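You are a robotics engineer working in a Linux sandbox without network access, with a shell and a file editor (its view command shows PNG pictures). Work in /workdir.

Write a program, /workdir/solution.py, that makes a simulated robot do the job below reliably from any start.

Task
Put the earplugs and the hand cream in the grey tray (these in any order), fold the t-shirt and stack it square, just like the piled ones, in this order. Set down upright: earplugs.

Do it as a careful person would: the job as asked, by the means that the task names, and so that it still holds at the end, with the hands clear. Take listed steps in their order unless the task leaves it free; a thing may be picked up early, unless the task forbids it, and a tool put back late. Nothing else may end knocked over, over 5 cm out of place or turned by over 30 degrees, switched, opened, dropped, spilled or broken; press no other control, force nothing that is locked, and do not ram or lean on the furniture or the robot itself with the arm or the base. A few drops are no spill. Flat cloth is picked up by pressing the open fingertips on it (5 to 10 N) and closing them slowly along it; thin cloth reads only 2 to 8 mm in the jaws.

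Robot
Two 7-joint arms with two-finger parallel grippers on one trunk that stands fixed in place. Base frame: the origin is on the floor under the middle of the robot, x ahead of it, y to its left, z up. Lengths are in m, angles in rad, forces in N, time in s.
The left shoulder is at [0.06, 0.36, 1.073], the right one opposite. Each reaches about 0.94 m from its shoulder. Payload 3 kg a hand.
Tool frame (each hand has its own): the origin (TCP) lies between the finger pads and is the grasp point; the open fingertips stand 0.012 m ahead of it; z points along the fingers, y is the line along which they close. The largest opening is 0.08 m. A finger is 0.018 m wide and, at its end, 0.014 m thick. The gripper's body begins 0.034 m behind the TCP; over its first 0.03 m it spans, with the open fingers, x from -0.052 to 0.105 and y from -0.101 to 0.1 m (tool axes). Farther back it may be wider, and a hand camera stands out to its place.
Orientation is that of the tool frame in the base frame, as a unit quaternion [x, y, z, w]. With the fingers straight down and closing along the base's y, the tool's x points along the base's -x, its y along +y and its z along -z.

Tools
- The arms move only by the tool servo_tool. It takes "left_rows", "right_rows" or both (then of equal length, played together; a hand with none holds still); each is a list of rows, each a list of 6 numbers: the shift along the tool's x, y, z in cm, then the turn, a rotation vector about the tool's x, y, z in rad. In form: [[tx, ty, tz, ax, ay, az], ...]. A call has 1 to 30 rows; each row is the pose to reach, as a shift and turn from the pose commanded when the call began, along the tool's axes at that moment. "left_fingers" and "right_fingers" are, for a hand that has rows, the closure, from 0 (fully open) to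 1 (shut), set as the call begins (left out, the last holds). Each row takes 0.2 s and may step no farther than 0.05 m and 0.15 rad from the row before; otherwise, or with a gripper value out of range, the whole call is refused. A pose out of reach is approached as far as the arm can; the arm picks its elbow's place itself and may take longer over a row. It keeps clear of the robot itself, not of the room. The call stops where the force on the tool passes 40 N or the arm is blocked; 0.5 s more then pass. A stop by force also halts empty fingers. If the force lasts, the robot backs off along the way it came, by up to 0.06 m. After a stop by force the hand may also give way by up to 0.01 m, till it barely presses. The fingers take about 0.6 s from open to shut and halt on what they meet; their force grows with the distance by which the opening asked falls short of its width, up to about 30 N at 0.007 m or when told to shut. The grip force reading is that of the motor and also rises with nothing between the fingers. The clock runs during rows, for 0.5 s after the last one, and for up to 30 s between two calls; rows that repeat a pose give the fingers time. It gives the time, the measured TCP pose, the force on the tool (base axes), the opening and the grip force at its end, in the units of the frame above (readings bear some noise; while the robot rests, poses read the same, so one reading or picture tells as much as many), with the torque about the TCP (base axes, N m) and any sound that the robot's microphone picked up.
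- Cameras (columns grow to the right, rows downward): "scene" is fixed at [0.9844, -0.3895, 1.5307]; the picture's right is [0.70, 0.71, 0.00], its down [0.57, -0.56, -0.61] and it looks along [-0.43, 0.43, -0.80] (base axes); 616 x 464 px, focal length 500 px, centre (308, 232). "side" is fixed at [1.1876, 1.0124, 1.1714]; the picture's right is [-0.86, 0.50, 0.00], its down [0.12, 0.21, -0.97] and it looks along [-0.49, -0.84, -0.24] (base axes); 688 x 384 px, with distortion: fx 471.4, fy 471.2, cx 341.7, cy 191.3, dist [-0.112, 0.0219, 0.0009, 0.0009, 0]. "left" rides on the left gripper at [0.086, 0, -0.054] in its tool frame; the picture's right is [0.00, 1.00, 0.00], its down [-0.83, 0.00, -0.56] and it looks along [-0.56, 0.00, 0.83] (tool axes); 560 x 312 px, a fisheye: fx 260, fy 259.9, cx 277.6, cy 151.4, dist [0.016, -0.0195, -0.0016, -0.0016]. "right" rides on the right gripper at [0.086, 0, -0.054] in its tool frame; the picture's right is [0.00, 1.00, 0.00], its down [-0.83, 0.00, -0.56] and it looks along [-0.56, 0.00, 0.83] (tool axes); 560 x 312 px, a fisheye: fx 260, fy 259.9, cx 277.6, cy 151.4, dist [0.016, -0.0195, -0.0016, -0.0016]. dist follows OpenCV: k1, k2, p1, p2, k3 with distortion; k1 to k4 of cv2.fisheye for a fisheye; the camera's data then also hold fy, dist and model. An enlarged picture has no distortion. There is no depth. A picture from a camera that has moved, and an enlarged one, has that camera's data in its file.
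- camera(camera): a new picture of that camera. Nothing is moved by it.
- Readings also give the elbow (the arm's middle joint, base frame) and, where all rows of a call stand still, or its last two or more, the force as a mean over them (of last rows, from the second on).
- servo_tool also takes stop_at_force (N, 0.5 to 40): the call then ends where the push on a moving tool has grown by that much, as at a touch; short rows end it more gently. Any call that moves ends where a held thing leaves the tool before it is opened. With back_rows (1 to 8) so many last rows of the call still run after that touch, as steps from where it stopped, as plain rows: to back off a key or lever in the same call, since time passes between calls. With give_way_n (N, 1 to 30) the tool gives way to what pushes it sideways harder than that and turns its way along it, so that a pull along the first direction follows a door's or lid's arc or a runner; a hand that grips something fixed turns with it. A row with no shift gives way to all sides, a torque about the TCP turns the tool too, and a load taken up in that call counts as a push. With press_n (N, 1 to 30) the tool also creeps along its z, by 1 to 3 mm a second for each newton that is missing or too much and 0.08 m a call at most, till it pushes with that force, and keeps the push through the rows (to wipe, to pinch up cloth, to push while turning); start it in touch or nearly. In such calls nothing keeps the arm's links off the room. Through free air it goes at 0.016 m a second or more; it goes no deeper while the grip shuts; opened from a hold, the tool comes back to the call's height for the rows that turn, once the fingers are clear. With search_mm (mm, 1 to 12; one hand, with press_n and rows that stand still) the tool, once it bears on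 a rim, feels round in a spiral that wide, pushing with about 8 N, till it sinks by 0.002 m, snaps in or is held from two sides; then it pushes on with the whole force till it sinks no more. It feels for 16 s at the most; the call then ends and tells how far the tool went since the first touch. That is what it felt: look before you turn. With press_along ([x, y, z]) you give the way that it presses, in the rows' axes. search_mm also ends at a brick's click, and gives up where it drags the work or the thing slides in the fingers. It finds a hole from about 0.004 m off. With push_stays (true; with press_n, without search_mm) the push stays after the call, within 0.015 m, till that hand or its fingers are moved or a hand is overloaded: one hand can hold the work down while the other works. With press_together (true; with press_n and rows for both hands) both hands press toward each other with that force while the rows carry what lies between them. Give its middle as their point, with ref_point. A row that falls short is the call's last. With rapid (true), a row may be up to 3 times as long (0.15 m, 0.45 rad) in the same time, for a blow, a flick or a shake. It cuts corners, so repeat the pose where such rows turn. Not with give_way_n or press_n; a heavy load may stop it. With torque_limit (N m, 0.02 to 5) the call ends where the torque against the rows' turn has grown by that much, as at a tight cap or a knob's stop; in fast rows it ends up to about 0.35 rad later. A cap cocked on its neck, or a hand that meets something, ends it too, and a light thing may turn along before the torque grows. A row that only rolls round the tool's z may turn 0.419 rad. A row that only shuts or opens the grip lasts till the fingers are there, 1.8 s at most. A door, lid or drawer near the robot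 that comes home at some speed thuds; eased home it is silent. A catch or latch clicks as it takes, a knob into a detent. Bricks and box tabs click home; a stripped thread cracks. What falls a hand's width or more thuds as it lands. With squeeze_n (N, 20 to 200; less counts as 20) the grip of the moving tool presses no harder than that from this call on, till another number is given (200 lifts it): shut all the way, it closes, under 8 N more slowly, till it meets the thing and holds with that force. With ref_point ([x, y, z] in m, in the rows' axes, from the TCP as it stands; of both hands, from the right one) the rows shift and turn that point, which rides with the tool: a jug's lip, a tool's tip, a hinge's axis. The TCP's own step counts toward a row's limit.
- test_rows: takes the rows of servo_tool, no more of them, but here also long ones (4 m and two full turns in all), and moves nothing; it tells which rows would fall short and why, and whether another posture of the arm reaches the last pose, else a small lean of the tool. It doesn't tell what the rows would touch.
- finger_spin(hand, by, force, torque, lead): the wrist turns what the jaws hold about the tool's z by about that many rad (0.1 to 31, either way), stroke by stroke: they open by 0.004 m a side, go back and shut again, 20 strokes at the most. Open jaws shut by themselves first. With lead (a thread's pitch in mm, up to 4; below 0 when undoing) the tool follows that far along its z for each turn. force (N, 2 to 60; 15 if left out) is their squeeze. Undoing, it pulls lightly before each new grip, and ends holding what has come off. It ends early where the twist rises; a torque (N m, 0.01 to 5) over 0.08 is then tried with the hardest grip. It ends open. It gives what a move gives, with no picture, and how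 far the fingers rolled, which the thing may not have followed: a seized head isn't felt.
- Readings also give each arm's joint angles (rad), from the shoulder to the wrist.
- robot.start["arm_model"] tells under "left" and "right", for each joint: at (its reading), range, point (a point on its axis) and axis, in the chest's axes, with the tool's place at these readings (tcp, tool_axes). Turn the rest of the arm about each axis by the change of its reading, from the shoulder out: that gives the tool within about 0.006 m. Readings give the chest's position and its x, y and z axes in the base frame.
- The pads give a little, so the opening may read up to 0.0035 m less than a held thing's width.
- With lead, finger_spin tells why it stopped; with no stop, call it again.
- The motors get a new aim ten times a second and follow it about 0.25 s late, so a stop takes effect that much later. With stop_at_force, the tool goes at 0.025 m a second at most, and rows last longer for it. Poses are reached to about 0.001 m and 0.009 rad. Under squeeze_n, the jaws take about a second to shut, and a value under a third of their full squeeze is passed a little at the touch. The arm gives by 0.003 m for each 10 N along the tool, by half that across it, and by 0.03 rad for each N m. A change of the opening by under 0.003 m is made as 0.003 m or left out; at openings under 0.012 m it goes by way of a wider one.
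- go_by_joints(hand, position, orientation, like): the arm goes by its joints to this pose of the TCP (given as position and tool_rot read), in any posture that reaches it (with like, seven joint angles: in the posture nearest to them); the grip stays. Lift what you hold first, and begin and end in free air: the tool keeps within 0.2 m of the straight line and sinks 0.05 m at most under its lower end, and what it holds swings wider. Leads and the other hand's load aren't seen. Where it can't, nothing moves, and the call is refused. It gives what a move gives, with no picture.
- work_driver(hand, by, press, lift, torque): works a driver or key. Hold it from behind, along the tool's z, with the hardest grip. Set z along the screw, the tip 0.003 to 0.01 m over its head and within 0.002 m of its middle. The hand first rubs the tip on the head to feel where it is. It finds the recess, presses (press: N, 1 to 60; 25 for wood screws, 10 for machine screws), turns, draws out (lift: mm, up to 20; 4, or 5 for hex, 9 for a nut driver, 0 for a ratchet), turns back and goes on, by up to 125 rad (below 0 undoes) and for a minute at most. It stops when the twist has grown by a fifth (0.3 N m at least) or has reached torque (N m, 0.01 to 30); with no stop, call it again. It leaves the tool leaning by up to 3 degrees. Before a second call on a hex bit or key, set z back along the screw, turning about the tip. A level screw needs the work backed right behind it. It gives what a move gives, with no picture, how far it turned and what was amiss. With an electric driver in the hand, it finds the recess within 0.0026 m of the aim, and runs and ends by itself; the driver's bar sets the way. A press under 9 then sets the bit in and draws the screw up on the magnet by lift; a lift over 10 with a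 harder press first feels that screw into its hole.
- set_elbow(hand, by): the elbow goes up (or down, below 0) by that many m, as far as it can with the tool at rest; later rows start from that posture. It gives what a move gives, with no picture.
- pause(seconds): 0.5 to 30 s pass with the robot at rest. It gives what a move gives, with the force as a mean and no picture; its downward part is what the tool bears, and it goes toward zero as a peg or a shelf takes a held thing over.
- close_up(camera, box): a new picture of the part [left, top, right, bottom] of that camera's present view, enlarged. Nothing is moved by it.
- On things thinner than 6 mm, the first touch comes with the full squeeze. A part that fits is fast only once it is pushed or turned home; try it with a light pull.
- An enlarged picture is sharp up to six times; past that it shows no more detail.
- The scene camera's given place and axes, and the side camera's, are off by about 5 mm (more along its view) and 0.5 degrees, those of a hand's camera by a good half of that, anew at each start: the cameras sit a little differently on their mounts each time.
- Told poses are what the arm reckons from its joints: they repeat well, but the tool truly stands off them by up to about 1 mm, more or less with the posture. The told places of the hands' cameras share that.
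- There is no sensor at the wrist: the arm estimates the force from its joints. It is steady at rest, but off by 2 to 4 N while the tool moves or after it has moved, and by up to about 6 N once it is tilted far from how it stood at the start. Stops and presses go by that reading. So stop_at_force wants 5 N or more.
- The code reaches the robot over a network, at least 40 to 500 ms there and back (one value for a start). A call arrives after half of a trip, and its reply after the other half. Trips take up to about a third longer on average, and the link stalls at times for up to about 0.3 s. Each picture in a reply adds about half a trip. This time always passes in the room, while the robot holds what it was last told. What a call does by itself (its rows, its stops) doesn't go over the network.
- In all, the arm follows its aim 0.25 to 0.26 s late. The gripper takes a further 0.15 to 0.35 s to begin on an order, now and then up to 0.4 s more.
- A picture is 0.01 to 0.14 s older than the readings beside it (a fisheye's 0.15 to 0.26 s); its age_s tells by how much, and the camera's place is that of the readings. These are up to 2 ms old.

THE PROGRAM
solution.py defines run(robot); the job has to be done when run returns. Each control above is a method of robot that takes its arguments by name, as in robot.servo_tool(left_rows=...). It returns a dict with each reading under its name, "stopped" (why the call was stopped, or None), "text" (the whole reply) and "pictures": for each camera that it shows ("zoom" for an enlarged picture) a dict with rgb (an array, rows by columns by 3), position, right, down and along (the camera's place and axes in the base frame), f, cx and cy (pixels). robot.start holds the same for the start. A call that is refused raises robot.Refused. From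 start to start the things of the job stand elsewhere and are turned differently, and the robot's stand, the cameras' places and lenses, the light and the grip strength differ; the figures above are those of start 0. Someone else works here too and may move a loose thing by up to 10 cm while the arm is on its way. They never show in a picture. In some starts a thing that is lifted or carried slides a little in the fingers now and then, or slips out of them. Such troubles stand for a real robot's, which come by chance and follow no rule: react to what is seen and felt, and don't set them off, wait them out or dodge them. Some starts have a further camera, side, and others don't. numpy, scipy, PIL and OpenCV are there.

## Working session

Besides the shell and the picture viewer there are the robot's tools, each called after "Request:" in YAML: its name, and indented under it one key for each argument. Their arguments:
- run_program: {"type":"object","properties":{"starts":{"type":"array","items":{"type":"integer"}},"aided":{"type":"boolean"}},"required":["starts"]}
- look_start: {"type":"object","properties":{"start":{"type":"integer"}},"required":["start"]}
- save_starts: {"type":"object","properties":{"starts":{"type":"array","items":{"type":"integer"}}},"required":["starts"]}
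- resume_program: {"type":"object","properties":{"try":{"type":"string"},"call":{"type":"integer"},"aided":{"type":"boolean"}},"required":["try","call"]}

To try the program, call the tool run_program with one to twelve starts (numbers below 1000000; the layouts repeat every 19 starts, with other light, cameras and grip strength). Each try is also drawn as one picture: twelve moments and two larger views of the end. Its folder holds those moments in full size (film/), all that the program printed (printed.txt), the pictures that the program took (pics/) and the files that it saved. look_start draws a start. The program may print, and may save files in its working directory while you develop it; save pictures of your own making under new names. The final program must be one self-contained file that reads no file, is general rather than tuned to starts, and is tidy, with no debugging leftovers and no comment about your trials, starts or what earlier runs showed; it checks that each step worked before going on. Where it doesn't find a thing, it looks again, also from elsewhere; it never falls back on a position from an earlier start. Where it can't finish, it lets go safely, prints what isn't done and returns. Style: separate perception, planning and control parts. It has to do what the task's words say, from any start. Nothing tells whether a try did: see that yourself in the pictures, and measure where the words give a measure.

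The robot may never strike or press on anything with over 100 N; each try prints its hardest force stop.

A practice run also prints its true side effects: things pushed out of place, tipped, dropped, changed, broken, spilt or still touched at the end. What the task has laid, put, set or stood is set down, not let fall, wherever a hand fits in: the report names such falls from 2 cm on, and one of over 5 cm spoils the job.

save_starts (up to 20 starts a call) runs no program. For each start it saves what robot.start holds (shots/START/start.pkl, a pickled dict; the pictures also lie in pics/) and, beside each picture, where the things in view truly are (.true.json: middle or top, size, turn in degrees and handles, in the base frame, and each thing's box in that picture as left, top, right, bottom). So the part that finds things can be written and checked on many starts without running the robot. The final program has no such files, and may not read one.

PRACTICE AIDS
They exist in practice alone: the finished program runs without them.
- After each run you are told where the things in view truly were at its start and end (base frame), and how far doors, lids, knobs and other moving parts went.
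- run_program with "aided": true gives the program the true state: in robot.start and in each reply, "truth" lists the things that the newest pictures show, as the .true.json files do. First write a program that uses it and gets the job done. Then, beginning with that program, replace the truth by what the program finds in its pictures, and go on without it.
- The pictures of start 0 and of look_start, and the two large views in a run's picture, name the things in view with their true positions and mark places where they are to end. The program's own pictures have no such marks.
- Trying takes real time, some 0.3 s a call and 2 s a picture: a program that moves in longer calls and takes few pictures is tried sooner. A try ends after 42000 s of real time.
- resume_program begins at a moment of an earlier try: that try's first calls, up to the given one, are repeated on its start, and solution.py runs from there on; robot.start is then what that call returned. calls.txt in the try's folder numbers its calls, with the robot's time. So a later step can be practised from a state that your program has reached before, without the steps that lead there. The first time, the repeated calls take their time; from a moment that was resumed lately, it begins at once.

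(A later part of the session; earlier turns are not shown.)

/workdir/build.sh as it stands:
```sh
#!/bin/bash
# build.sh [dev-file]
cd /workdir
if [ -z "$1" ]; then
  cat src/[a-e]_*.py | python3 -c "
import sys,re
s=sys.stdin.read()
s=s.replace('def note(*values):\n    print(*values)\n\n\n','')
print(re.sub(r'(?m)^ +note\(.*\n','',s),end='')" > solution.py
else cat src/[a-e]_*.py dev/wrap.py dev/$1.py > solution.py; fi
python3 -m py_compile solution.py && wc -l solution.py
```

Request:
resume_program:
  try: "099_start272"
  call: 114
  aided: true

```text
start 272: the program ran to its end; ended at 267 s after 29 calls; force stops 1, the hardest at 40 N; side effects: tee pile was pushed out of place; picture: runs/101_start272/film.png
truly, at the start (base frame, m): earplugs middle [0.629, -0.076, 0.763], turned 23.0 degrees; grey tray top [0.709, 0.187, 0.744], turned -104.0 degrees; hand cream middle [0.687, 0.001, 0.755], turned 177.0 degrees; work t-shirt middle [0.79, -0.291, 0.757], its own corners (two of the hem, then the upper outer ends) [[0.758, -0.438, 0.742], [0.78, -0.432, 0.741], [0.596, -0.231, 0.741], [0.687, -0.324, 0.746]], the middle of its top edge [0.854, -0.038, 0.746], 32% lying open; grey tray middle [0.709, 0.187, 0.752], turned -104.0 degrees
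truly, at the end (base frame, m): earplugs middle [0.745, 0.43, 0.767], turned 38.0 degrees; grey tray top [0.704, 0.431, 0.744], turned -90.0 degrees; hand cream middle [0.683, 0.425, 0.759], turned 162.0 degrees; work t-shirt middle [0.722, 0.037, 0.747], its own corners (two of the hem, then the upper outer ends) [[0.571, -0.205, 0.742], [0.579, 0.226, 0.75], [0.72, 0.335, 0.741], [0.714, -0.198, 0.747]], the middle of its top edge [0.535, 0.038, 0.741], 50% lying open; folded work t-shirt middle [0.647, -0.447, 0.769], turned -152.0 degrees; folded work t-shirt middle [0.634, -0.451, 0.749], turned -154.0 degrees; grey tray middle [0.704, 0.431, 0.752], turned -90.0 degrees
An attempt to slide the pile failed: a move was stopped: stopped in row 3 (right hand): the force on the tool passed its limit at 40 N (the readings are from after the stop); the commanded pose is now the measured one.
KeyError
```

```bash
cd /workdir; grep -v '^left\|^right\|^chest\|T hem' runs/101_start272/log.txt | cut -c1-260; grep -n "STOP" -B3 -A3 runs/081_start227/log.txt | grep -B4 -A4 "40 N" | cut -c1-240
```

```text
['stopped', 'text', 'time_s', 'left_position', 'left_tool_rot', 'left_ft_force', 'left_wrist_torque', 'left_opening', 'left_grip_force', 'left_joint angles', 'left_elbow', 'right_position', 'right_tool_rot', 'right_ft_force', 'right_wrist_torque', 'right_openi
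[1] dev<<module><_run_code 3 t=230.0 w=16953 | r 0.640,-0.678,1.161 F1,-0,2 o79.7 g0 q-0.5,0.3,-0.0,1.4,0.0,1.4,-0.5
['stopped', 'text', 'time_s', 'left_position', 'left_tool_rot', 'left_ft_force', 'left_mean force', 'left_wrist_torque', 'left_opening', 'left_grip_force', 'left_joint angles', 'left_elbow', 'right_position', 'right_tool_rot', 'right_ft_force', 'right_mean for
[2] dev<<module><_run_code right t=None w=16953
      T folded work t-shirt 0.806,-0.713,0.769 -90.0
      T folded work t-shirt 0.812,-0.722,0.749 -93.0
STATE x 2 {'bench': Bench(z=0.7403, front=0.536, left=0.498), 'mount_shift': {'left': np.array([0., 0., 0.]), 'right': np.array([-0.00389121, -0.0001712 ,  0.00245099])}, 'pile': Box(place=Place(centre=np.array([ 0.782, -0.708]), angle=-0.3), length=0.33, widt
[3] search<see_pile<see_pile 1 t=231.0 w=16954 | r 0.640,-0.680,1.161 F-2,-2,3 o79.7 g0 q-0.5,0.3,-0.0,1.4,0.0,1.4,-0.5
[4] search<see_pile<see_pile right t=None w=16955
      T folded work t-shirt 0.806,-0.713,0.769 -90.0
      T folded work t-shirt 0.812,-0.722,0.749 -93.0
   # pile Place(centre=array([ 0.783, -0.714]), angle=np.float64(-0.5962608378104336)) 0.035
[5] approach<land<drag 9 t=233.6 w=16956 | r 0.672,-0.713,0.797 F-2,-1,3 o19.8 g0 q-0.5,0.8,0.0,1.5,-0.0,0.8,-1.0
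[6] touch_down<land<drag 3 t=234.8 w=16958 | r 0.673,-0.713,0.792 F-0,-0,3 o19.8 g0 q-0.5,0.9,0.0,1.5,-0.0,0.8,-1.0
[7] touch_down<land<drag 3 t=236.0 w=16960 | r 0.673,-0.713,0.789 F-1,-1,6 o20.2 g0 q-0.5,0.9,0.0,1.5,-0.0,0.8,-1.0
[8] touch_down<land<drag 3 t=237.2 w=16962 | r 0.673,-0.713,0.788 F-0,-2,9 o19.8 g0 q-0.5,0.9,0.0,1.5,-0.0,0.8,-1.0
[9] drag<fetch_pile<dev 24 t=238.2 w=16964 | r 0.656,-0.722,0.789 F-2,-0,7 o19.8 g0 q-0.6,0.8,0.0,1.6,-0.0,0.7,-1.0 STOP stopped in row 3 (right hand): the force on the tool passed its limit at 40 N (the reading
   PRINT An attempt to slide the pile failed: a move was stopped: stopped in row 3 (right hand): the force on the tool passed its limit at 40 N (the readings are from after the stop); the commanded pose is now the measured one.
[10] let_go<attempt<__exit__ 1 t=239.0 w=16966 | l 0.561,0.215,1.101 F-0,1,1 o80.0 g0 q0.2,-0.1,0.1,2.1,0.0,1.1,0.3 | r 0.656,-0.722,0.789 F-2,-1,7 o20.2 g0 q-0.6,0.8,0.0,1.6,-0.0,0.7,-1.0
[11] let_go<attempt<__exit__ 1 t=240.2 w=16968 | l 0.561,0.215,1.101 F0,1,1 o80.0 g0 q0.2,-0.1,0.1,2.1,0.0,1.1,0.3 | r 0.656,-0.721,0.789 F-1,0,6 o45.1 g0 q-0.6,0.8,0.0,1.6,-0.0,0.7,-1.0
[12] let_go<attempt<__exit__ 3 t=241.4 w=16970 | l 0.561,0.214,1.101 F-0,-1,1 o80.0 g0 q0.2,-0.1,0.1,2.1,0.0,1.1,0.3 | r 0.656,-0.721,0.899 F-1,-0,1 o45.1 g0 q-0.6,0.6,0.0,1.6,-0.0,0.9,-1.0
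[13] search<see_pile<see_pile 6 t=243.2 w=16971 | r 0.640,-0.680,1.161 F-0,-2,2 o80.0 g0 q-0.5,0.3,-0.0,1.4,0.0,1.4,-0.5
[14] search<see_pile<see_pile right t=None w=16972
      T folded work t-shirt 0.792,-0.714,0.769 -89.0
      T folded work t-shirt 0.798,-0.722,0.749 -92.0
   # pile Place(centre=array([ 0.766, -0.711]), angle=np.float64(0.4756950475809111)) 0.035
[15] approach<land<drag 9 t=245.8 w=16974 | r 0.656,-0.710,0.797 F-0,0,3 o20.2 g0 q-0.6,0.8,0.0,1.6,-0.0,0.7,-1.0
[16] touch_down<land<drag 3 t=247.0 w=16975 | r 0.655,-0.711,0.793 F-0,-0,4 o20.2 g0 q-0.6,0.8,0.0,1.6,-0.0,0.7,-1.0
[17] touch_down<land<drag 3 t=248.2 w=16976 | r 0.655,-0.711,0.790 F-1,-0,5 o20.2 g0 q-0.6,0.8,0.0,1.6,-0.0,0.7,-1.0
[18] touch_down<land<drag 3 t=249.4 w=16978 | r 0.656,-0.711,0.789 F-2,-0,7 o20.2 g0 q-0.6,0.8,0.0,1.6,-0.0,0.7,-1.0
[19] drag<fetch_pile<dev 23 t=254.7 w=16989 | r 0.591,-0.330,0.788 F-2,-4,10 o20.8 g1 q0.2,0.5,-0.1,2.3,0.2,0.4,0.5
[20] rise<drag<fetch_pile 2 t=255.7 w=16991 | r 0.590,-0.328,0.864 F1,-1,1 o20.2 g0 q0.2,0.3,-0.2,2.3,0.1,0.6,0.5
[21] search<see_pile<see_pile 7 t=257.8 w=16993 | r 0.500,-0.431,1.160 F2,1,3 o80.0 g0 q0.2,-0.4,-0.3,2.2,-0.1,1.3,-0.1
[22] search<see_pile<see_pile right t=None w=16993
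      T folded work t-shirt 0.649,-0.463,0.769 -150.0
      T folded work t-shirt 0.636,-0.466,0.749 -152.0
   # pile Place(centre=array([ 0.633, -0.451]), angle=np.float64(-61.717564386458164)) 0.0363
[23] approach<land<drag 9 t=260.5 w=16995 | r 0.591,-0.473,0.799 F0,-1,3 o19.8 g0 q0.1,0.5,-0.3,2.2,0.3,0.5,-0.4
[24] touch_down<land<drag 3 t=261.7 w=16996 | r 0.591,-0.473,0.794 F-0,0,3 o19.8 g0 q0.1,0.5,-0.3,2.2,0.3,0.4,-0.4
[25] touch_down<land<drag 3 t=262.9 w=16998 | r 0.591,-0.473,0.790 F-2,-1,8 o19.8 g0 q0.1,0.5,-0.2,2.2,0.3,0.4,-0.4
[26] drag<fetch_pile<dev 3 t=264.1 w=17000 | r 0.587,-0.449,0.788 F-1,-3,8 o20.5 g1 q0.1,0.5,-0.3,2.2,0.3,0.4,-0.3
[27] rise<drag<fetch_pile 2 t=265.1 w=17002 | r 0.586,-0.447,0.865 F-2,-2,2 o19.8 g0 q0.2,0.3,-0.3,2.3,0.2,0.6,-0.3
[28] search<see_pile<see_pile 7 t=267.3 w=17003 | r 0.498,-0.430,1.161 F-2,0,1 o80.0 g0 q0.2,-0.4,-0.3,2.2,-0.1,1.3,-0.1
[29] search<see_pile<see_pile right t=None w=17004
      T folded work t-shirt 0.647,-0.447,0.769 -152.0
      T folded work t-shirt 0.634,-0.451,0.749 -154.0
   # pile Place(centre=array([ 0.632, -0.436]), angle=np.float64(-63.081040724987375)) 0.0376
Traceback (most recent call last):
  File "solution.py", line 1483, in run
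    dev(robot)
    ~~~^^^^^^^
  File "solution.py", line 1522, in dev
    job.fetch_pile(-0.23)
    ~~~~~~~~~~~~~~^^^^^^^
  File "solution.py", line 1133, in fetch_pile
    place = self.see_pile(place)
  File "solution.py", line 1519, in see_pile
    if len(count) > 3: raise KeyError
                       ^^^^^^^^^^^^^^
KeyError

grep: runs/081_start227/log.txt: No such file or directory
```

Request:
resume_program:
  try: "099_start272"
  call: 114
  aided: true

```text
start 272: the program ran to its end; ended at 258 s after 20 calls; force stops 0; side effects: tee pile was pushed out of place; picture: runs/102_start272/film.png
truly, at the start (base frame, m): earplugs middle [0.629, -0.076, 0.763], turned 23.0 degrees; grey tray top [0.709, 0.187, 0.744], turned -104.0 degrees; hand cream middle [0.687, 0.001, 0.755], turned 177.0 degrees; work t-shirt middle [0.79, -0.291, 0.757], its own corners (two of the hem, then the upper outer ends) [[0.758, -0.438, 0.742], [0.78, -0.432, 0.741], [0.596, -0.231, 0.741], [0.687, -0.324, 0.746]], the middle of its top edge [0.854, -0.038, 0.746], 32% lying open; grey tray middle [0.709, 0.187, 0.752], turned -104.0 degrees
truly, at the end (base frame, m): earplugs middle [0.745, 0.43, 0.767], turned 38.0 degrees; grey tray top [0.704, 0.431, 0.744], turned -90.0 degrees; hand cream middle [0.683, 0.425, 0.759], turned 162.0 degrees; work t-shirt middle [0.722, 0.037, 0.747], its own corners (two of the hem, then the upper outer ends) [[0.571, -0.205, 0.742], [0.579, 0.226, 0.75], [0.72, 0.335, 0.741], [0.714, -0.198, 0.747]], the middle of its top edge [0.535, 0.038, 0.741], 50% lying open; folded work t-shirt middle [0.651, -0.444, 0.769], turned -152.0 degrees; folded work t-shirt middle [0.637, -0.448, 0.749],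 turned -155.0 degrees; grey tray middle [0.704, 0.431, 0.752], turned -90.0 degrees
```

```bash
cd /workdir; grep -v '^left\|^right\|^chest\|T hem\|^\[.stopped' runs/102_start272/log.txt | cut -c1-220
```

```text
[1] dev<<module><_run_code 3 t=230.0 w=17059 | r 0.640,-0.678,1.161 F1,-0,2 o79.7 g0 q-0.5,0.3,-0.0,1.4,0.0,1.4,-0.5
[2] dev<<module><_run_code right t=None w=17060
      T folded work t-shirt 0.806,-0.713,0.769 -90.0
      T folded work t-shirt 0.812,-0.722,0.749 -93.0
STATE x 2 {'bench': Bench(z=0.7403, front=0.536, left=0.498), 'mount_shift': {'left': np.array([0., 0., 0.]), 'right': np.array([-0.00389121, -0.0001712 ,  0.00245099])}, 'pile': Box(place=Place(centre=np.array([ 0.782, 
[3] search<see_pile<see_pile 1 t=230.9 w=17060 | r 0.640,-0.680,1.161 F-2,-2,3 o79.7 g0 q-0.5,0.3,-0.0,1.4,0.0,1.4,-0.5
[4] search<see_pile<see_pile right t=None w=17061
      T folded work t-shirt 0.806,-0.713,0.769 -90.0
      T folded work t-shirt 0.812,-0.722,0.749 -93.0
   # pile Place(centre=array([ 0.783, -0.713]), angle=np.float64(-0.5856921425602974)) 0.035
[5] approach<land<drag 9 t=233.6 w=17063 | r 0.673,-0.713,0.797 F-2,-1,3 o20.2 g0 q-0.5,0.8,0.0,1.5,-0.0,0.8,-1.0
[6] touch_down<land<drag 3 t=234.8 w=17064 | r 0.672,-0.713,0.792 F-0,0,3 o20.2 g0 q-0.5,0.9,0.0,1.5,-0.0,0.8,-1.0
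[7] touch_down<land<drag 3 t=235.9 w=17066 | r 0.673,-0.714,0.789 F-2,-1,7 o19.8 g0 q-0.5,0.9,0.0,1.5,-0.0,0.8,-1.0
[8] touch_down<land<drag 3 t=237.1 w=17068 | r 0.673,-0.714,0.788 F-2,0,9 o20.2 g0 q-0.5,0.9,0.0,1.5,-0.0,0.8,-1.0
[9] drag<fetch_pile<dev 24 t=242.5 w=17078 | r 0.590,-0.330,0.788 F0,-6,12 o19.5 g0 q0.2,0.5,-0.1,2.3,0.2,0.4,0.5
[10] rise<drag<fetch_pile 2 t=243.5 w=17080 | r 0.590,-0.327,0.863 F-0,0,3 o20.2 g0 q0.3,0.3,-0.2,2.3,0.1,0.6,0.6
[11] search<see_pile<see_pile 7 t=246.3 w=17082 | r 0.501,-0.431,1.161 F-1,0,1 o79.7 g0 q0.2,-0.4,-0.3,2.2,-0.1,1.3,-0.1
[12] search<see_pile<see_pile right t=None w=17083
      T folded work t-shirt 0.657,-0.458,0.769 -152.0
      T folded work t-shirt 0.643,-0.462,0.749 -155.0
   # pile Place(centre=array([ 0.64 , -0.446]), angle=np.float64(-64.12132303352051)) 0.036
[13] approach<land<drag 9 t=249.9 w=17085 | r 0.639,-0.445,0.798 F-0,-2,2 o19.8 g0 q0.1,0.6,-0.2,2.1,0.3,0.5,-0.3
[14] touch_down<land<drag 3 t=251.1 w=17086 | r 0.639,-0.445,0.793 F0,0,3 o19.8 g0 q0.1,0.6,-0.2,2.1,0.3,0.5,-0.3
[15] touch_down<land<drag 3 t=252.2 w=17087 | r 0.638,-0.445,0.790 F-0,-0,5 o19.8 g0 q0.1,0.6,-0.2,2.1,0.3,0.5,-0.3
[16] touch_down<land<drag 3 t=253.4 w=17089 | r 0.638,-0.445,0.789 F-1,0,8 o19.8 g0 q0.1,0.6,-0.2,2.1,0.3,0.5,-0.3
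[17] drag<fetch_pile<dev 2 t=254.4 w=17091 | r 0.632,-0.431,0.789 F2,-4,7 o20.2 g1 q0.1,0.6,-0.2,2.1,0.3,0.5,-0.3
[18] rise<drag<fetch_pile 2 t=255.4 w=17092 | r 0.631,-0.429,0.865 F-0,0,-1 o19.8 g0 q0.2,0.4,-0.3,2.1,0.2,0.6,-0.2
[19] search<see_pile<see_pile 7 t=257.4 w=17094 | r 0.500,-0.431,1.160 F-1,-0,3 o80.0 g0 q0.2,-0.4,-0.3,2.2,-0.1,1.3,-0.1
[20] search<see_pile<see_pile right t=None w=17094
      T folded work t-shirt 0.651,-0.444,0.769 -152.0
      T folded work t-shirt 0.637,-0.448,0.749 -155.0
   # pile Place(centre=array([ 0.631, -0.434]), angle=np.float64(-64.00282874493364)) 0.0366
```

```bash
cd /workdir; ./build.sh; cat src/a_base.py src/c_plan.py; python3 -m pyflakes solution.py 2>&1 | head; awk 'length>120' solution.py | wc -l; grep -n "note\|truth\|open(\|LOG" solution.py
```

```text
1403 solution.py
"""Put two jars into a tray, then fold a t-shirt and stack it on a pile of folded ones.

The shirt is spread by its cuffs, turned over by its hem, folded in half by its shoulders, smoothed
over the table's edge and folded in thirds as it is laid on the pile. That takes both hands and a
clear table, so the tray is slid aside and the pile is slid within reach of both arms; both are put
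back afterwards.

Lengths are in metres, in the base frame; angles on the table are in degrees from x towards y.
"""
from collections import namedtuple
from contextlib import contextmanager, suppress

import cv2
import numpy as np
from scipy.optimize import least_squares
from scipy.spatial.transform import Rotation

HANDS = ("left", "right")
SHOULDER = {"left": np.array([0.06, 0.36, 1.073]), "right": np.array([0.06, -0.36, 1.073])}
FINGERTIP = 0.012
FULL_OPENING = 0.08

Pose = namedtuple("Pose", "point axes")
Place = namedtuple("Place", "centre angle")
Bench = namedtuple("Bench", "z front left")
Jar = namedtuple("Jar", "name colour bands radius height grip slot turn tilt plain")
Lie = namedtuple("Lie", "centre angle tip")
Box = namedtuple("Box", "place length width")
Outline = namedtuple("Outline", "map find_ends reaches tolerance notch")
Corner = namedtuple("Corner", "point turn inward index")
Swing = namedtuple("Swing", "rows pace poses")

# bands: heights between which the side is coloured; grip: height of the grasp;
# slot: preferred place along the tray; turn: the hand's yaw against the tray when setting down;
# tilt: how far to raise it from its side for it to stand; plain: coloured all over, with both ends alike.
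JARS = (Jar("hand cream", "green", ((0.002, 0.030),), 0.026, 0.030,
            grip=0.022, slot=-0.015, turn=-90, tilt=52, plain=True),
        Jar("earplugs", "orange", ((0.005, 0.017), (0.026, 0.034), (0.039, 0.047)), 0.0225, 0.047,
            grip=0.037, slot=0.046, turn=0, tilt=66, plain=False))
TRAY_LENGTH, TRAY_WIDTH, TRAY_HEIGHT, TRAY_WALL = 0.167, 0.096, 0.025, 0.004
ROUGH_BENCH_HEIGHT = 0.74
ROUGH_PILE_HEIGHT = 0.035


class Trouble(Exception):
    """A step did not work."""


# ------------------------------------------------------------------------------------ geometry

def unit(angle):
    angle = np.radians(angle)
    return np.stack([np.cos(angle), np.sin(angle)], -1)


def heading(vector):
    vector = np.asarray(vector)
    return np.degrees(np.arctan2(vector[..., 1], vector[..., 0]))


def wrap(angle, period=360):
    return (angle + period / 2) % period - period / 2


def cross(a, b):
    return a[..., 0] * b[..., 1] - a[..., 1] * b[..., 0]


def distance(a, b):
    return np.linalg.norm(np.subtract(a, b), axis=-1)


def lifted(xy, z):
    xy = np.asarray(xy, float)
    return np.concatenate([xy, np.full(xy.shape[:-1] + (1,), z)], -1)


def spot(place, along, across):
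    """The point that lies so far along and to the left of a place."""
    along, across = np.asarray(along)[..., None], np.asarray(across)[..., None]
    return place.centre + along * unit(place.angle) + across * unit(place.angle + 90)


def local(place, points):
    """The inverse of spot: distances along and to the left."""
    offset = np.asarray(points) - place.centre
    return offset @ unit(place.angle), offset @ unit(place.angle + 90)


def rectangle(place, length, width):
    return spot(place, np.array([1, -1, -1, 1]) * length / 2, np.array([1, 1, -1, -1]) * width / 2)


# ------------------------------------------------------------------------------------ planning

EASY_STRETCH, FULL_STRETCH = 0.69, 0.705
MIDDLE_YAW = {"left": -55, "right": 55}
PILE_GYRATION = (0.125, 0.145, 0.165)
PUSH_CREEP = 0.25
EASY_JOINTS = [0, 0.3, 0, 1.8, 0, 1.2, 0]


def tool_axes(angles):
    """The axes of a hand from its lean about x and y and its yaw, in radians."""
    turn = Rotation.from_rotvec([*angles[:2], 0]) * Rotation.from_euler("z", angles[2])
    return turn.as_matrix() @ np.diag([-1.0, 1, -1])


def tool_angles(hand, axes):
    """The inverse of tool_axes, with the yaw counted the way round that this wrist can turn."""
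    lean = np.arccos(np.clip(-axes[2, 2], -1, 1)) * unit(heading(axes[:, 2]) - 90)
    yaw = heading(tool_axes([*lean, 0]).T @ axes[:, 0] * [1, -1, 1])
    return np.append(lean, np.radians(wrap(yaw - MIDDLE_YAW[hand]) + MIDDLE_YAW[hand]))


def pose(xy, z, yaw=0, tilt=0, toward=None):
    """A hand pointing down, turned by yaw, its fingers leaning by tilt toward a heading."""
    lean = tilt * unit((yaw if toward is None else toward) - 90)
    return Pose(lifted(xy, z), tool_axes(np.radians([*lean, yaw])))


def shifted(start, by):
    return Pose(start.point + by, start.axes)


def raised(start, by):
    return shifted(start, (0, 0, by))


def turn_between(start, end):
    return Rotation.from_matrix(start.axes.T @ end.axes)


def stretch(hand, target):
    """The distance from the shoulder to the wrist's centre at a pose."""
    flange = target.point - 0.2104 * target.axes[:, 2] - SHOULDER[hand]
    axial = flange @ target.axes[:, 2]
    return np.hypot(axial, np.linalg.norm(flange - axial * target.axes[:, 2]) - 0.088)


def reaching(hand, xy, z, yaw=None, tilt=0, limit=EASY_STRETCH):
    """A pose that leans away from the shoulder by tilt, or as much more as it takes to get there."""
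    outward = heading(xy - SHOULDER[hand][:2])
    poses = [pose(xy, z, outward if yaw is None else yaw, lean, outward) for lean in range(tilt, 90, 2)]
    stretches = np.array([stretch(hand, target) for target in poses])
    return poses[np.argmax(stretches <= max(limit, stretches.min() + 0.002))]


def straight_ahead(y):
    return Place(np.array([0, y]), 0)


def abreast(line, along, z, half_span, tilt=0, yaws=(-90, 90)):
    """Both hands side by side, so far along a line, as when they hold up a cloth."""
    return {hand: reaching(hand, spot(line, along, side * half_span), z, yaw, tilt)
            for hand, side, yaw in zip(HANDS, (1, -1), yaws)}


def in_line(middle, angle, z, half_span, tilt=0):
    """Both hands on a line; the angle points from the right hand to the left one."""
    return {"left": reaching("left", middle + half_span * unit(angle), z, angle - 180, tilt, 0.70),
            "right": reaching("right", middle - half_span * unit(angle), z, angle, tilt, 0.70)}


def fingertips_at(target, gap):
    """The pose that has the lower edge of its fingertips a gap above the target's point."""
    lean = np.arccos(np.clip(-target.axes[2, 2], -1, 1))
    height = FINGERTIP * np.cos(lean) + 0.009 * np.sin(lean)
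    return shifted(target, np.append(-FINGERTIP * target.axes[:2, 2], gap + height))


def plan_tracks(starts, legs, step):
    """The poses of each hand, row by row. A leg is a Swing or just the poses to go to."""
    paces = {"even": lambda s: s, "soft": lambda s: (1 - np.cos(np.pi * s)) / 2,
             "start": lambda s: 1 - np.cos(np.pi * s / 2), "stop": lambda s: np.sin(np.pi * s / 2)}
    legs = [leg if isinstance(leg, Swing) else Swing(None, "even", leg) for leg in legs]
    tracks = {hand: [starts[hand]] for hand in HANDS if any(hand in leg.poses for leg in legs)}
    for rows, pace, poses in legs:
        ends = {hand: np.array([[*point, *tool_angles(hand, axes)]
                                for point, axes in (track[-1], poses.get(hand, track[-1]))])
                for hand, track in tracks.items()}
        rows = rows or 1 + int(max(max(distance(a[:3], b[:3]) / step, distance(a[3:], b[3:]) / 0.14)
                                   for a, b in ends.values()))
        for hand, (start, end) in ends.items():
            way = start + np.outer(paces[pace](np.arange(1, rows + 1) / rows), end - start)
            tracks[hand] += [Pose(row[:3], tool_axes(row[3:])) for row in way]
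    return tracks


def in_tray(jar, centre, tray):
    along, across = local(tray, centre)
    return abs(along) < TRAY_LENGTH / 2 - jar.radius + 0.01 and abs(across) < TRAY_WIDTH / 2 - jar.radius + 0.01


def plan_slot(jar, tray, other, other_centre):
    """The place in the tray where a jar and the fingers fit, with the hand's yaw as its angle."""
    along, across = Grid((-0.052, 0.053), (-0.016, 0.017), 0.002).points.reshape(-1, 2).T
    fingers = 0.02 if jar.turn else 0
    other_along, other_across = local(tray, other_centre)
    apart = np.hypot((abs(along - other_along) - fingers).clip(0), across - other_across)
    room = np.min([TRAY_LENGTH / 2 - TRAY_WALL - abs(along) - jar.radius - fingers,
                   TRAY_WIDTH / 2 - TRAY_WALL - abs(across) - jar.radius,
                   apart - jar.radius - other.radius], 0)
    best = np.argmax(room.clip(None, 0.011) - 0.02 * np.hypot(along - jar.slot, across))
    return Place(spot(tray, along[best], across[best]), tray.angle + jar.turn)


def plan_jar_move(centre, slot, z, obstacles):
    """The poses to take a standing jar and to set it down, with the open fingers well clear."""
    best, best_cost = None, np.inf
    for yaw in range(-135, 76, 15):
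        for tilt in range(0, 31, 5):
            poses = pose(centre, z, yaw, tilt), pose(slot.centre, z, slot.angle, tilt)
            if max(stretch("left", target) for target in poses) <= FULL_STRETCH:
                fingers = centre + np.outer([-0.05, 0.05], unit(yaw + 90))
                room = distance(obstacles[:, None], fingers).min(initial=0.035)
                cost = tilt / 1500 + abs(yaw - slot.angle) / 30000 - room
                if cost < best_cost:
                    best, best_cost = poses, cost
                break
    return best


def plan_carry(start, end, other, other_centre):
    """The legs that carry a jar, no higher than the tray's wall and the other jar call for."""
    way = plan_tracks({"left": start}, [{"left": end}], 0.02)["left"]
    hurdles = [other.height if distance(at.point[:2], other_centre) < 0.085 else TRAY_HEIGHT for at in way]
    return [{"left": raised(at, hurdle + 0.014)} for at, hurdle in zip(way, hurdles)]


def plan_tray_hold(tray, jars):
    """The point of a long wall, as distances along and across the tray, that is clear of the jars."""
    def cost(point):
        inner_finger = spot(tray, point[0], point[1] / 2)
        room = min(distance(inner_finger, place.centre) - jar.radius for jar, place in jars.items())
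        return 0.02 * (point[0] - point[1]) - min(room, 0.02)

    wall = (TRAY_WIDTH - TRAY_WALL) / 2
    return min(((along, across) for along in np.linspace(-0.062, 0.02, 9) for across in (wall, -wall)), key=cost)


def misplacement(place, goal):
    """How far a place is from a goal, with 6 degrees counting as much as a centimetre."""
    return max(distance(place.centre, goal.centre), abs(wrap(place.angle - goal.angle)) / 600)


def plan_drag(pile, goal, bench, left_limit):
    """Where to press on the pile and the curve to drag that point along, as places of the finger.

    The pile turns about the finger as a trailer does. Curves are tried for several spreads of its
    friction, and the shortest one that ends at the goal's angle for all of them is taken.
    """
    start = pile.place
    pins = np.array([(0, 0)] + [(0.11 * size * a, 0.08 * size * b) for size in (0.3, 0.6, 1)
                                for a in (-1, 0, 1) for b in (-1, 0, 1) if a or b])
    bends = Grid((-0.36, 0.37), (-0.36, 0.37), 0.04).points.reshape(-1, 2)
    pins, bends = np.repeat(pins, len(bends), 0), np.tile(bends, (len(pins), 1))
    first, last = spot(start, *pins.T), spot(goal, *pins.T)
    s = np.linspace(0, 1, 25)[:, None, None]
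    curves = first + s * (last - first) + 2 * s * (1 - s) * bends
    arm, bearing = np.linalg.norm(pins, axis=1), heading(pins)
    angles = [np.full((len(PILE_GYRATION), len(pins)), float(start.angle))]
    for step in np.diff(curves, axis=0):
        lever = arm[:, None] * unit(angles[-1] + bearing)
        angles.append(angles[-1] + np.degrees(cross(lever, step) / (np.square(PILE_GYRATION)[:, None] + arm ** 2)))
    miss = np.mean(wrap(angles[-1] - goal.angle) ** 2, 0)
    angles = np.array(angles)[:, 1]
    centres = curves - arm[:, None] * unit(angles + bearing)
    sweep = centres[..., 1] + abs(unit(angles)[..., ::-1]) @ [pile.length / 2, pile.width / 2]
    excess = [distance(curves, SHOULDER["right"][:2]) - 0.785,
              bench.front + 0.03 - curves[..., 0],
              min(bench.front + 0.07, start.centre[0]) - centres[..., 0],
              min(start.centre[1], goal.centre[1]) - 0.1 - centres[..., 1],
              sweep - np.maximum(left_limit, np.maximum(sweep[0], sweep[-1]))]
    length = distance(curves[1:], curves[:-1]).sum(0)
    best = np.argmin(miss / 36 + length / 0.12 + arm / 0.2 + 400 * np.clip(excess, 0, None).max(1).sum(0))
    count = int(length[best] / 0.02) + 3
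    way = np.r_[0, np.cumsum(distance(curves[1:, best], curves[:-1, best]))] + 1e-6 * np.arange(len(s))
    x, y, angle = (np.interp(np.linspace(0, way[-1], count), way, values)
                   for values in (*curves[:, best].T, angles[:, best]))
    return [Place(np.array(point), turn - angle.mean()) for *point, turn in zip(x, y, angle)]


def plan_push(pile, goal, way):
    """The places that two fingers pass as they push the pile by its rim, and where it stops.

    The way is the push's angle to the pile: 0 from its lower end, -90 from its left side. The pile
    follows like a cart. How sharply it turns is set by the fingers' offset from its middle and by
    the slant of their push, which also makes them creep along the rim.
    """
    depth, breadth = (pile.width, pile.length) if way else (pile.length, pile.width)

    def course(offset, first_slant, last_slant, length, steps=16):
        slants = np.linspace(first_slant, last_slant, steps)
        offsets = offset + PUSH_CREEP * np.r_[0, np.cumsum(slants)] * length / steps
        turns = np.degrees(-(offsets[1:] + slants * depth / 2) / PILE_GYRATION[1] ** 2 * length / steps)
        angles = pile.place.angle + way + np.r_[0, np.cumsum(turns)]
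        headings = angles[1:] - turns / 2
        moves = (unit(headings) + slants[:, None] * unit(headings + 90)) * length / steps
        places = Place(pile.place.centre + np.cumsum(np.vstack([[0, 0], moves]), 0), angles)
        return Place(spot(places, -depth / 2 - 0.012, offsets), angles), Place(places.centre[-1], angles[-1] - way)

    def misfit(plan):
        fingers, end = course(*plan)
        overreach = max(distance(fingers.centre, SHOULDER["right"][:2]).max() - 0.78, 0)
        return [*(end.centre - goal.centre) / 0.01, wrap(end.angle - goal.angle) / 8, overreach / 0.002,
                *plan[:3] / [0.15, 0.5, 0.5]]

    most = np.array([breadth / 2 - 0.08, 0.4, 0.4, 0.5])
    plan = least_squares(misfit, [0, 0, 0, 0.1], bounds=(most * [-1, -1, -1, 0], most), x_scale=most).x
    fingers, end = course(*plan, int(plan[3] / 0.015) + 2)
    return [Place(*place) for place in zip(*fingers)], end


python3.13: No module named pyflakes
0
```

```bash
cd /workdir; cat src/b_see.py
```

```text
# ---------------------------------------------------------------------------------- perception

class Picture:
    """A hand camera's picture, as maps that are positive where a colour shows."""

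    def __init__(self, data, opening, z, mount_shift=(0, 0, 0)):
        self.data = data
        self.axes = np.array([data["right"], data["down"], data["along"]], float)
        self.eye = data["position"] + np.asarray(mount_shift) @ self.axes
        rgb = data["rgb"].astype(np.float32) + 3
        self.maps = {"seen": self._clear_view(opening).astype(np.float32), "rgb": rgb}
        table = self.sample("rgb", lifted(Grid((0.56, 1.1), (-0.9, 0.5), 0.01).points, z)).reshape(-1, 3)
        table = table[np.isfinite(table[:, 0])]
        if len(table) < 20:
            table = rgb.reshape(-1, 3)
        white = np.median(table[table.sum(1) >= np.percentile(table.sum(1), 70)], 0)
        red, green, blue = np.moveaxis(rgb / white, -1, 0)
        self.maps["blue"] = np.minimum(blue - 1.45 * red, blue - 1.1 * green)
        self.maps["orange"] = np.minimum.reduce([red - 1.12 * green, red - 1.22 * blue, 3 * green - red])
        self.maps["green"] = np.minimum(green - 1.35 * red, green - 1.2 * blue)
        self.maps["light"] = (red + green + blue) / 3

    def _clear_view(self, opening):
        """The pixels that lie inside the lens circle and are not hidden by the fingers."""
        data = self.data
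        rows, columns = np.indices(data["rgb"].shape[:2])
        u, v = (columns - data["cx"]) / data["f"], (rows - data["cy"]) / data["f"]
        between_fingers = (abs(u) < 4 * opening - 0.06) & (v < 0.48)
        return (np.hypot(u, v) < 1.04) & ((v < 0.2) | between_fingers) & (rows > 0)

    def pixels(self, points):
        data = self.data
        x, y, z = np.moveaxis((points - self.eye) @ self.axes.T, -1, 0)
        radius = np.hypot(x, y) + 1e-9
        angle = np.minimum(np.arctan2(radius, z), 1.3)
        scale = angle * np.polyval([*data["dist"][::-1], 1], angle ** 2) / radius
        return data["cx"] + data["f"] * x * scale, data["cy"] + data["fy"] * y * scale

    def sample(self, name, points):
        """A map's values at a two-dimensional array of points; nan where they are out of view."""
        u, v = (c.astype(np.float32) for c in self.pixels(points))
        values = cv2.remap(self.maps[name].astype(np.float32), u, v, cv2.INTER_LINEAR)
        values[cv2.remap(self.maps["seen"], u, v, cv2.INTER_LINEAR) < 0.99] = np.nan
        return values

    def shadow(self, points, z):
        """Where points appear on the level plane at height z."""
        offset = points - self.eye
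        return (self.eye + offset * (z - self.eye[2]) / offset[..., 2:])[..., :2]


class Grid:
    """A raster over a part of the table, with x along its rows and y down its columns."""

    def __init__(self, xs, ys, cell):
        self.origin, self.cell = np.array([xs[0], ys[0]]), cell
        self.points = np.stack(np.meshgrid(np.arange(*xs, cell), np.arange(*ys, cell)), -1)
        self.x, self.y = self.points[..., 0], self.points[..., 1]

    @classmethod
    def around(cls, centre, reach, cell):
        return cls((centre[0] - reach, centre[0] + reach), (centre[1] - reach, centre[1] + reach), cell)

    def view(self, pictures, name, z):
        """A map seen from above; the nearest camera counts most."""
        total, weights = 0, 1e-12
        for picture in pictures:
            values = picture.sample(name, lifted(self.points, z))
            weight = np.isfinite(values) * np.exp(-distance(self.points, picture.eye[:2]) / 0.06)
            total, weights = total + weight * np.nan_to_num(values), weights + weight
        return np.where(weights > 1e-11, total / weights, np.nan)

    def hull(self, points):
        """The mask of the points' convex hull."""
        corners = cv2.convexHull(np.round((points - self.origin) / self.cell * 16).astype(np.int32))
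        return cv2.fillConvexPoly(np.zeros(self.x.shape, np.uint8), corners, 1, shift=4) > 0

    def _disc(self, size):
        return cv2.getStructuringElement(cv2.MORPH_ELLIPSE, (int(size / self.cell) | 1,) * 2)

    def opened(self, mask, size):
        return cv2.morphologyEx(mask.astype(np.uint8), cv2.MORPH_OPEN, self._disc(size)) > 0

    def grown(self, mask, by):
        return cv2.dilate(mask.astype(np.uint8), self._disc(2 * by)) > 0

    def outlines(self, mask, least_area):
        """The anticlockwise outlines of a mask's patches, largest first."""
        found = cv2.findContours(mask.astype(np.uint8), cv2.RETR_EXTERNAL, cv2.CHAIN_APPROX_NONE)[0]
        found = [self.origin + self.cell * contour[::-1, 0] for contour in found]
        return sorted((line for line in found if area(line) > least_area), key=area, reverse=True)


def area(outline):
    return cross(outline, np.roll(outline, -1, 0)).sum() / 2


def bounding_box(outline):
    centre, (length, width), angle = cv2.minAreaRect(outline.astype(np.float32))
    if width > length:
        length, width, angle = width, length, angle + 90
    return Box(Place(np.array(centre), wrap(angle, 180)), length, width)


def climb(score, start, steps, rounds=5):
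    """The parameters near start with the best score, by a search with halving steps."""
    best, top = np.array(start, float), score(start)
    moves = np.vstack([np.diag(steps), -np.diag(steps)])
    for _ in range(rounds):
        for _ in range(20):
            scores = [score(best + move) for move in moves]
            if max(scores) <= top:
                break
            best, top = best + moves[np.argmax(scores)], max(scores)
        moves = moves / 2
    return best


def find_mount_shift(picture, tool):
    """How far the camera sits from its told place, in its own axes, going by the open pads."""
    pads = tool.point + np.array([[0.0007, side * FULL_OPENING / 2, 0.0176] for side in (-1, 1)]) @ tool.axes.T
    value = picture.data["rgb"].max(2).astype(np.float32)
    value /= np.percentile(value[100:200], 90)
    seen = []
    for side, u, v in zip((-1, 1), *picture.pixels(pads)):
        left, top = int(u) - 55 + 12 * side, int(v) - 25
        window = cv2.resize(value[top:top + 80, left:left + 110], None, fx=4, fy=4)
        dark = cv2.morphologyEx((window < 0.33).astype(np.uint8), cv2.MORPH_OPEN, np.ones((25, 25), np.uint8))
        count, labels, stats, _ = cv2.connectedComponentsWithStats(dark)
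        if count < 2:
            return None
        pad = labels == 1 + np.argmax(stats[1:, cv2.CC_STAT_AREA])
        inner = np.flatnonzero(pad.any(0))[0 if side > 0 else -1]
        tip = np.median(pad.take(inner + side * np.arange(50, 90, 4), 1, mode="clip").argmax(0))
        seen.append([left + inner / 4, top + tip / 4])

    def misfit(shift):
        return np.transpose(picture.pixels(pads - shift @ picture.axes)).ravel() - np.ravel(seen)

    fit = least_squares(misfit, np.zeros(3), x_scale=0.001)
    return fit.x if abs(fit.fun).max() < 1.5 and np.linalg.norm(fit.x) < 0.015 else None


def find_bench(pictures, z):
    """The table's front and left edges: long straight steps from its bright top to the floor."""
    grid = Grid((0.4, 0.85), (-0.3, 0.9), 0.002)
    light = grid.view(pictures, "light", z)
    rise = np.nan_to_num(light[:, 4:] - light[:, :-4]).clip(-0.15, 0.15).mean(0)
    front = grid.x[0, 2 + middle_of_peak(rise)]
    fall = np.nan_to_num(light[:-4] - light[4:]).clip(-0.15, 0.15)[:, grid.x[0] > front].mean(1)
    left = grid.y[2 + middle_of_peak(fall), 0]
    return Bench(z, front, left) if min(rise.max(), fall.max()) > 0.04 else None


def middle_of_peak(values):
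    return np.argmax(np.convolve(values, [1, 2, 3, 2, 1], "same"))


def bench_grid(bench, cell):
    return Grid((bench.front + 0.004, 1.1), (-1.05, bench.left - 0.004), cell)


def find_bare_spot(pictures, bench):
    """The bare spot near the left arm that lies farthest from every thing on the table."""
    grid = bench_grid(bench, 0.005)
    taken = grid.opened(~(grid.view(pictures, "light", bench.z) > 0.8), 0.015)
    room = cv2.distanceTransform((~taken).astype(np.uint8), cv2.DIST_L2, 3) * grid.cell
    handy = (grid.x > bench.front + 0.03) & (grid.y < bench.left - 0.03)
    handy &= distance(grid.points, SHOULDER["left"][:2]) < 0.76
    return grid.points.reshape(-1, 2)[np.argmax(room * handy)]


def jar_skin(jar):
    """Points on the coloured parts of a jar, from its middle, and their normals scaled by area."""
    cell = 0.002
    around = unit(np.arange(0, 360, np.degrees(cell / jar.radius)))
    heights = np.concatenate([np.arange(low + cell / 2, high, cell) for low, high in jar.bands])
    lid = Grid.around((0, 0), jar.radius, cell).points.reshape(-1, 2)
    lid = lid[distance(lid, 0) < jar.radius]
    ends = [1, 0] if jar.plain else [1]
    rings = [lifted(jar.radius * around, z) for z in heights]
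    points = np.vstack([lifted(lid, end * jar.height) for end in ends] + rings)
    normals = np.vstack([lifted(0 * lid, 2 * end - 1) for end in ends] + [lifted(around, 0)] * len(heights))
    return points - [0, 0, jar.height / 2], normals * cell ** 2


def find_jar(picture, bench, jar, known=None):
    """How a jar lies, or None: it is tipped by 0, 90 or 180 degrees, its lid toward the angle.

    Where it is known how it lay before, only its place is found anew.
    """
    grid, middle = bench_grid(bench, 0.002), bench.z + jar.height / 2
    behind = picture.shadow(lifted(grid.points, middle), bench.z)
    on_bench = (behind[..., 0] > bench.front) & (behind[..., 1] < bench.left - 0.01)
    mask = grid.grown(grid.opened((grid.view([picture], jar.colour, middle) > 0.01) & on_bench, 0.004), 0.006)
    boxes = [bounding_box(patch) for patch in grid.outlines(mask, jar.radius ** 2)]
    boxes = [box for box in boxes if box.width > 0.018 and box.length < 0.16]
    points, normals = jar_skin(jar)
    period = 180 if jar.plain else 360

    def agreement(tip, x, y, angle=0):
        """How much of the jar's colour would show where it is seen, and how much in all."""
        turn = Rotation.from_euler("yz", (tip, angle), degrees=True).as_matrix()
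        skin = points @ turn.T + (x, y, bench.z + jar.radius if tip == 90 else middle)
        sight = picture.eye - skin
        shown = ((normals @ turn.T * sight).sum(1) / distance(sight, 0) ** 3).clip(0)
        return shown @ np.nan_to_num(picture.sample(jar.colour, skin[None])[0] / 0.12).clip(-1, 1), shown.sum()

    def fit(tip, *start):
        return tip, *climb(lambda place: agreement(tip, *place)[0], start, [0.006, 0.006, 12][:len(start)], 4)

    for centre in (box.place.centre for box in boxes[:2]):
        best = fit(known.tip, *centre, known.angle) if known else fit(0, *centre)
        if not known and (jar.plain or np.divide(*agreement(*best)) < 0.75):
            fits = [best, *(fit(90, *centre, angle) for angle in range(0, period, 45)),
                    *(fit(180, *centre + 0.01 * unit(angle)) for angle in range(0, 360, 90) if not jar.plain)]
            note("fits", [round(agreement(*lie)[0] / agreement(*best)[0], 2) for lie in fits])
            best = max(fits, key=lambda lie: agreement(*lie)[0] * (0.95 if lie[0] else 1))
        note("jar", jar.name, np.array(best), np.divide(*agreement(*best)))
        if np.divide(*agreement(*best)) > 0.25:
            return Lie(np.array(best[1:3]), wrap(best[3], period) if best[0] == 90 else 0, best[0])
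    return None


def fit_box(picture, guess, kind, foot, top, resize=False):
    """Fit a box that stands between two heights to its outline; also gives the share that fits."""
    (centre, angle), length, width = guess
    for reach in kind.reaches:
        offsets = np.arange(-reach, reach, 0.001)
        slopes, misses, in_view = [], [], 0
        for side, (depth, span) in enumerate([(length, width), (width, length)] * 2):
            edge = Place(centre + unit(angle + 90 * side) * depth / 2, angle + 90 * side)
            stations = np.linspace(-0.42, 0.42, 19)
            stations = span * stations[abs(stations) >= kind.notch * (side == 0)]
            faces_camera = local(edge, picture.eye[:2])[0] > 0
            points = lifted(spot(edge, offsets[None], stations[:, None]), foot if faces_camera else top)
            for station, profile in zip(stations, picture.sample(kind.map, points)):
                in_view += np.isfinite(profile[abs(offsets) < 0.006]).all()
                ends = kind.find_ends(profile)
                if len(ends):
                    slopes.append([*unit(edge.angle), -station, resize * (1 - side % 2) / 2, resize * (side % 2) / 2])
                    misses.append(min(offsets[ends] + 0.0005, key=abs))
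        if len(misses) < 18:
            return guess, 0
        slopes, misses, weights = np.array(slopes), np.array(misses), np.ones(len(misses))
        for _ in range(15):
            change = np.linalg.solve(slopes.T * weights @ slopes + 1e-6 * np.eye(5), slopes.T * weights @ misses)
            weights = 1 / (1 + ((slopes @ change - misses) / kind.tolerance) ** 2)
        centre, angle = centre + change[:2], angle + np.degrees(change[2])
        length, width = length + change[3], width + change[4]
    return Box(Place(centre, angle), length, width), (weights > 0.3).sum() / max(in_view, 32)


def best_fit(picture, guesses, kind, foot, top):
    """The best of the fits from several guesses, or None if none is good."""
    best, best_share = None, 0.55
    for guess in guesses:
        box, share = fit_box(picture, guess, kind, foot, top)
        if share > best_share:
            best, best_share = box, share
        if share > 0.8:
            break
    return best


def variations(box, shift):
    centre, angle = box.place
    changes = [(0, 0), (0, 20), (0, -20)] + [(shift * unit(way), 0) for way in (0, 90, 180, 270)]
    return [box._replace(place=Place(centre + move, angle + turn)) for move, turn in changes]


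def cloth_ends(blue):
    """Where cloth gives way to something else along a profile."""
    return [i for i in np.flatnonzero((blue[:-1] > 0) & (blue[1:] <= 0))
            if (blue[max(i - 8, 0):i] > 0).all() and not (blue[i + 1:i + 8] > 0).any()]


def wall_ends(light):
    """Where a dark wall gives way to the table along a profile."""
    step = np.nan_to_num((light[5:] - light[:-5]) * (light[:-5] < 0.8 * light[5:]) * (light[5:] > 0.55))
    return [np.argmax(step) + 2] if step.max() > 0.1 else []


PILE_OUTLINE = Outline("blue", cloth_ends, reaches=(0.07, 0.045, 0.03, 0.02), tolerance=0.004, notch=0.28)
TRAY_OUTLINE = Outline("light", wall_ends, reaches=(0.035, 0.02, 0.01), tolerance=0.002, notch=0)


def find_tray(picture, bench):
    """The tray's place, or None."""
    grid = bench_grid(bench, 0.002)
    coloured = np.any([grid.view([picture], name, bench.z) > 0 for name in ("blue", "orange", "green")], 0)
    dark = (grid.view([picture], "light", bench.z) < 0.58) & ~grid.grown(grid.opened(coloured, 0.006), 0.01)
    guesses = [guess for patch in grid.outlines(grid.grown(dark, 0.006), 0.004)[:3]
               for guess in variations(Box(bounding_box(patch).place, TRAY_LENGTH, TRAY_WIDTH), 0.03)]
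    tray = best_fit(picture, guesses, TRAY_OUTLINE, bench.z, bench.z + TRAY_HEIGHT)
    return tray and tray.place._replace(angle=wrap(tray.place.angle, 180))


def cloth_outlines(pictures, bench, height, grid=None, pile=None):
    """The outlines of the blue cloth, seen at a height above the table, without the pile."""
    grid = grid or Grid((bench.front - 0.05, 1.15), (-1.05, 0.6), 0.002)
    mask = grid.view(pictures, "blue", bench.z + height) > 0
    if pile:
        top = lifted(rectangle(pile.place, pile.length + 0.04, pile.width + 0.02), bench.z + ROUGH_PILE_HEIGHT)
        seen = [picture.shadow(top, bench.z + height) for picture in pictures[-1:]]
        mask &= ~grid.hull(np.vstack([top[:, :2], *seen]))
    return grid.outlines(grid.opened(mask, 2.5 * grid.cell), 0.01)


def follow_pile(picture, bench, guess, height=ROUGH_PILE_HEIGHT):
    """A pile of known size near where it is expected, or None."""
    return best_fit(picture, variations(guess, 0.07), PILE_OUTLINE, bench.z + 0.008, bench.z + height)


def find_pile(picture, bench):
    """The pile: the patch of cloth that fills a rectangle. Its angle points to the collar."""
    for outline in cloth_outlines([picture], bench, ROUGH_PILE_HEIGHT):
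        place, length, width = bounding_box(outline)
        if area(outline) > 0.85 * length * width and 0.2 < width and length < 0.45:
            along, across = local(place, outline)
            middle = along[abs(across) < 0.02]
            if middle.max() + middle.min() > 0:
                place = place._replace(angle=wrap(place.angle + 180))
            pile, share = fit_box(picture, Box(place, length, width), PILE_OUTLINE,
                                  bench.z + 0.008, bench.z + ROUGH_PILE_HEIGHT, resize=True)
            if share > 0.6:
                return pile
    return None


def evenly(outline, spacing=0.002):
    """An outline, lightly smoothed, with evenly spaced points."""
    smooth = np.mean([np.roll(outline, shift, 0) for shift in range(-2, 3)], 0)
    closed = np.vstack([smooth, smooth[:1]])
    way = np.r_[0, np.cumsum(distance(closed[1:], closed[:-1]))]
    stations = np.arange(0, way[-1], spacing)
    return np.stack([np.interp(stations, way, closed[:, axis]) for axis in (0, 1)], -1)


def corners(line, scale, least_turn):
    """The convex corners of an evenly spaced outline, judged over legs of the given length."""
    leg = max(2, round(scale / distance(line[0], line[1])))
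    before, after = line - np.roll(line, leg, 0), np.roll(line, -leg, 0) - line
    turn = wrap(heading(after) - heading(before))
    peak = np.max([np.roll(turn, shift) for shift in range(-leg, leg + 1)], 0)
    return [Corner(line[i], turn[i], heading(before[i]) + turn[i] / 2 + 90, i)
            for i in np.flatnonzero((turn >= peak) & (turn > least_turn))]


def corner_pairs(line, found, shortest, longest):
    """Pairs of corners on the side facing the robot, with the outline's depth between them."""
    for left in found:
        for right in found:
            span = right.point - left.point
            if shortest < np.linalg.norm(span) < longest and abs(wrap(heading(span) + 90)) < 30:
                place = Place((left.point + right.point) / 2, wrap(heading(span) + 90))
                between = np.roll(line, -left.index, 0)[:(right.index - left.index) % len(line)]
                yield place, np.linalg.norm(span), local(place, between)[0]


def find_cuffs(outline):
    """The two cuffs of the dropped shirt: the corner nearest to the robot and the one beside it."""
    line = evenly(outline, 0.001)
    blunt = corners(line, 0.03, 55)
    if not blunt:
        return None
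    first = min(blunt, key=lambda corner: corner.point[0])
    beside = [corner for corner in corners(line, 0.009, 30) if 0.07 < distance(corner.point, first.point) < 0.16]
    if not beside:
        return None
    return sorted([first, max(beside, key=lambda corner: corner.turn)], key=lambda corner: -corner.point[1])


def find_hem(outline):
    """The straight edge that faces the robot: the place of its middle and its length."""
    line = evenly(outline)
    edges = [(place, length) for place, length, depth in corner_pairs(line, corners(line, 0.04, 50), 0.38, 0.56)
             if abs(depth).max() < 0.025]
    return min(edges, key=lambda edge: edge[0].centre[0], default=None)


def find_collar(outline):
    """The place midway between the collar's two tips, with the angle that points down the shirt."""
    line = evenly(outline)
    necks = [place for place, _, depth in corner_pairs(line, corners(line, 0.02, 25), 0.12, 0.19)
             if 0.007 < depth.max() < 0.06 and depth.min() > -0.006]
    return min(necks, key=lambda place: place.centre[0], default=None)


def extent(outline, place, across, band=0.006):
    """How far along a place the outline begins and ends at a distance to its left."""
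    along, side = local(place, outline)
    along = along[abs(side - across) < band]
    return (along.min(), along.max()) if len(along) else (np.nan, np.nan)


def find_laid_hem(pictures, bench, y):
    """The hem's place while the hands hold the rest of the shirt above it; None if it hangs off the table."""
    grid = Grid((bench.front, 0.7), (y - 0.2, y + 0.2), 0.002)
    blue = grid.view(pictures, "blue", bench.z + 0.004)
    bare_ends = np.arange(len(blue)), np.argmin(blue <= 0, 1)
    edge = grid.points[bare_ends][blue[bare_ends] > 0]
    halves = [edge[side * (edge[:, 1] - y) > 0.05] for side in (1, -1)]
    if min(len(half) for half in halves) < 10:
        return None
    left, right = (np.median(half, 0) for half in halves)
    x = (left[0] + right[0]) / 2
    return Place(np.array([x, y]), np.clip(heading(left - right) - 90, -7, 7)) if x > bench.front + 0.006 else None


def find_print(pictures, outline, z):
    """The place of the white lettering on the shirt's chest, or None."""
    grid = Grid.around(outline.mean(0), 0.25, 0.002)
    inside = ~grid.grown(~grid.hull(outline), 0.035)
    white = grid.opened(grid.view(pictures, "light", z) > 0.75, 0.004) & inside
    patches = grid.outlines(grid.grown(white, 0.01), 0.004)
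    if not patches:
        return None
    place = bounding_box(patches[0]).place
    return place._replace(angle=wrap(place.angle + 90, 180))
```

```bash
cd /workdir; ./build.sh; rm -rf src_v14; cp -r src src_v14; cp solution.py solution_v14.py
```

```text
1403 solution.py
```

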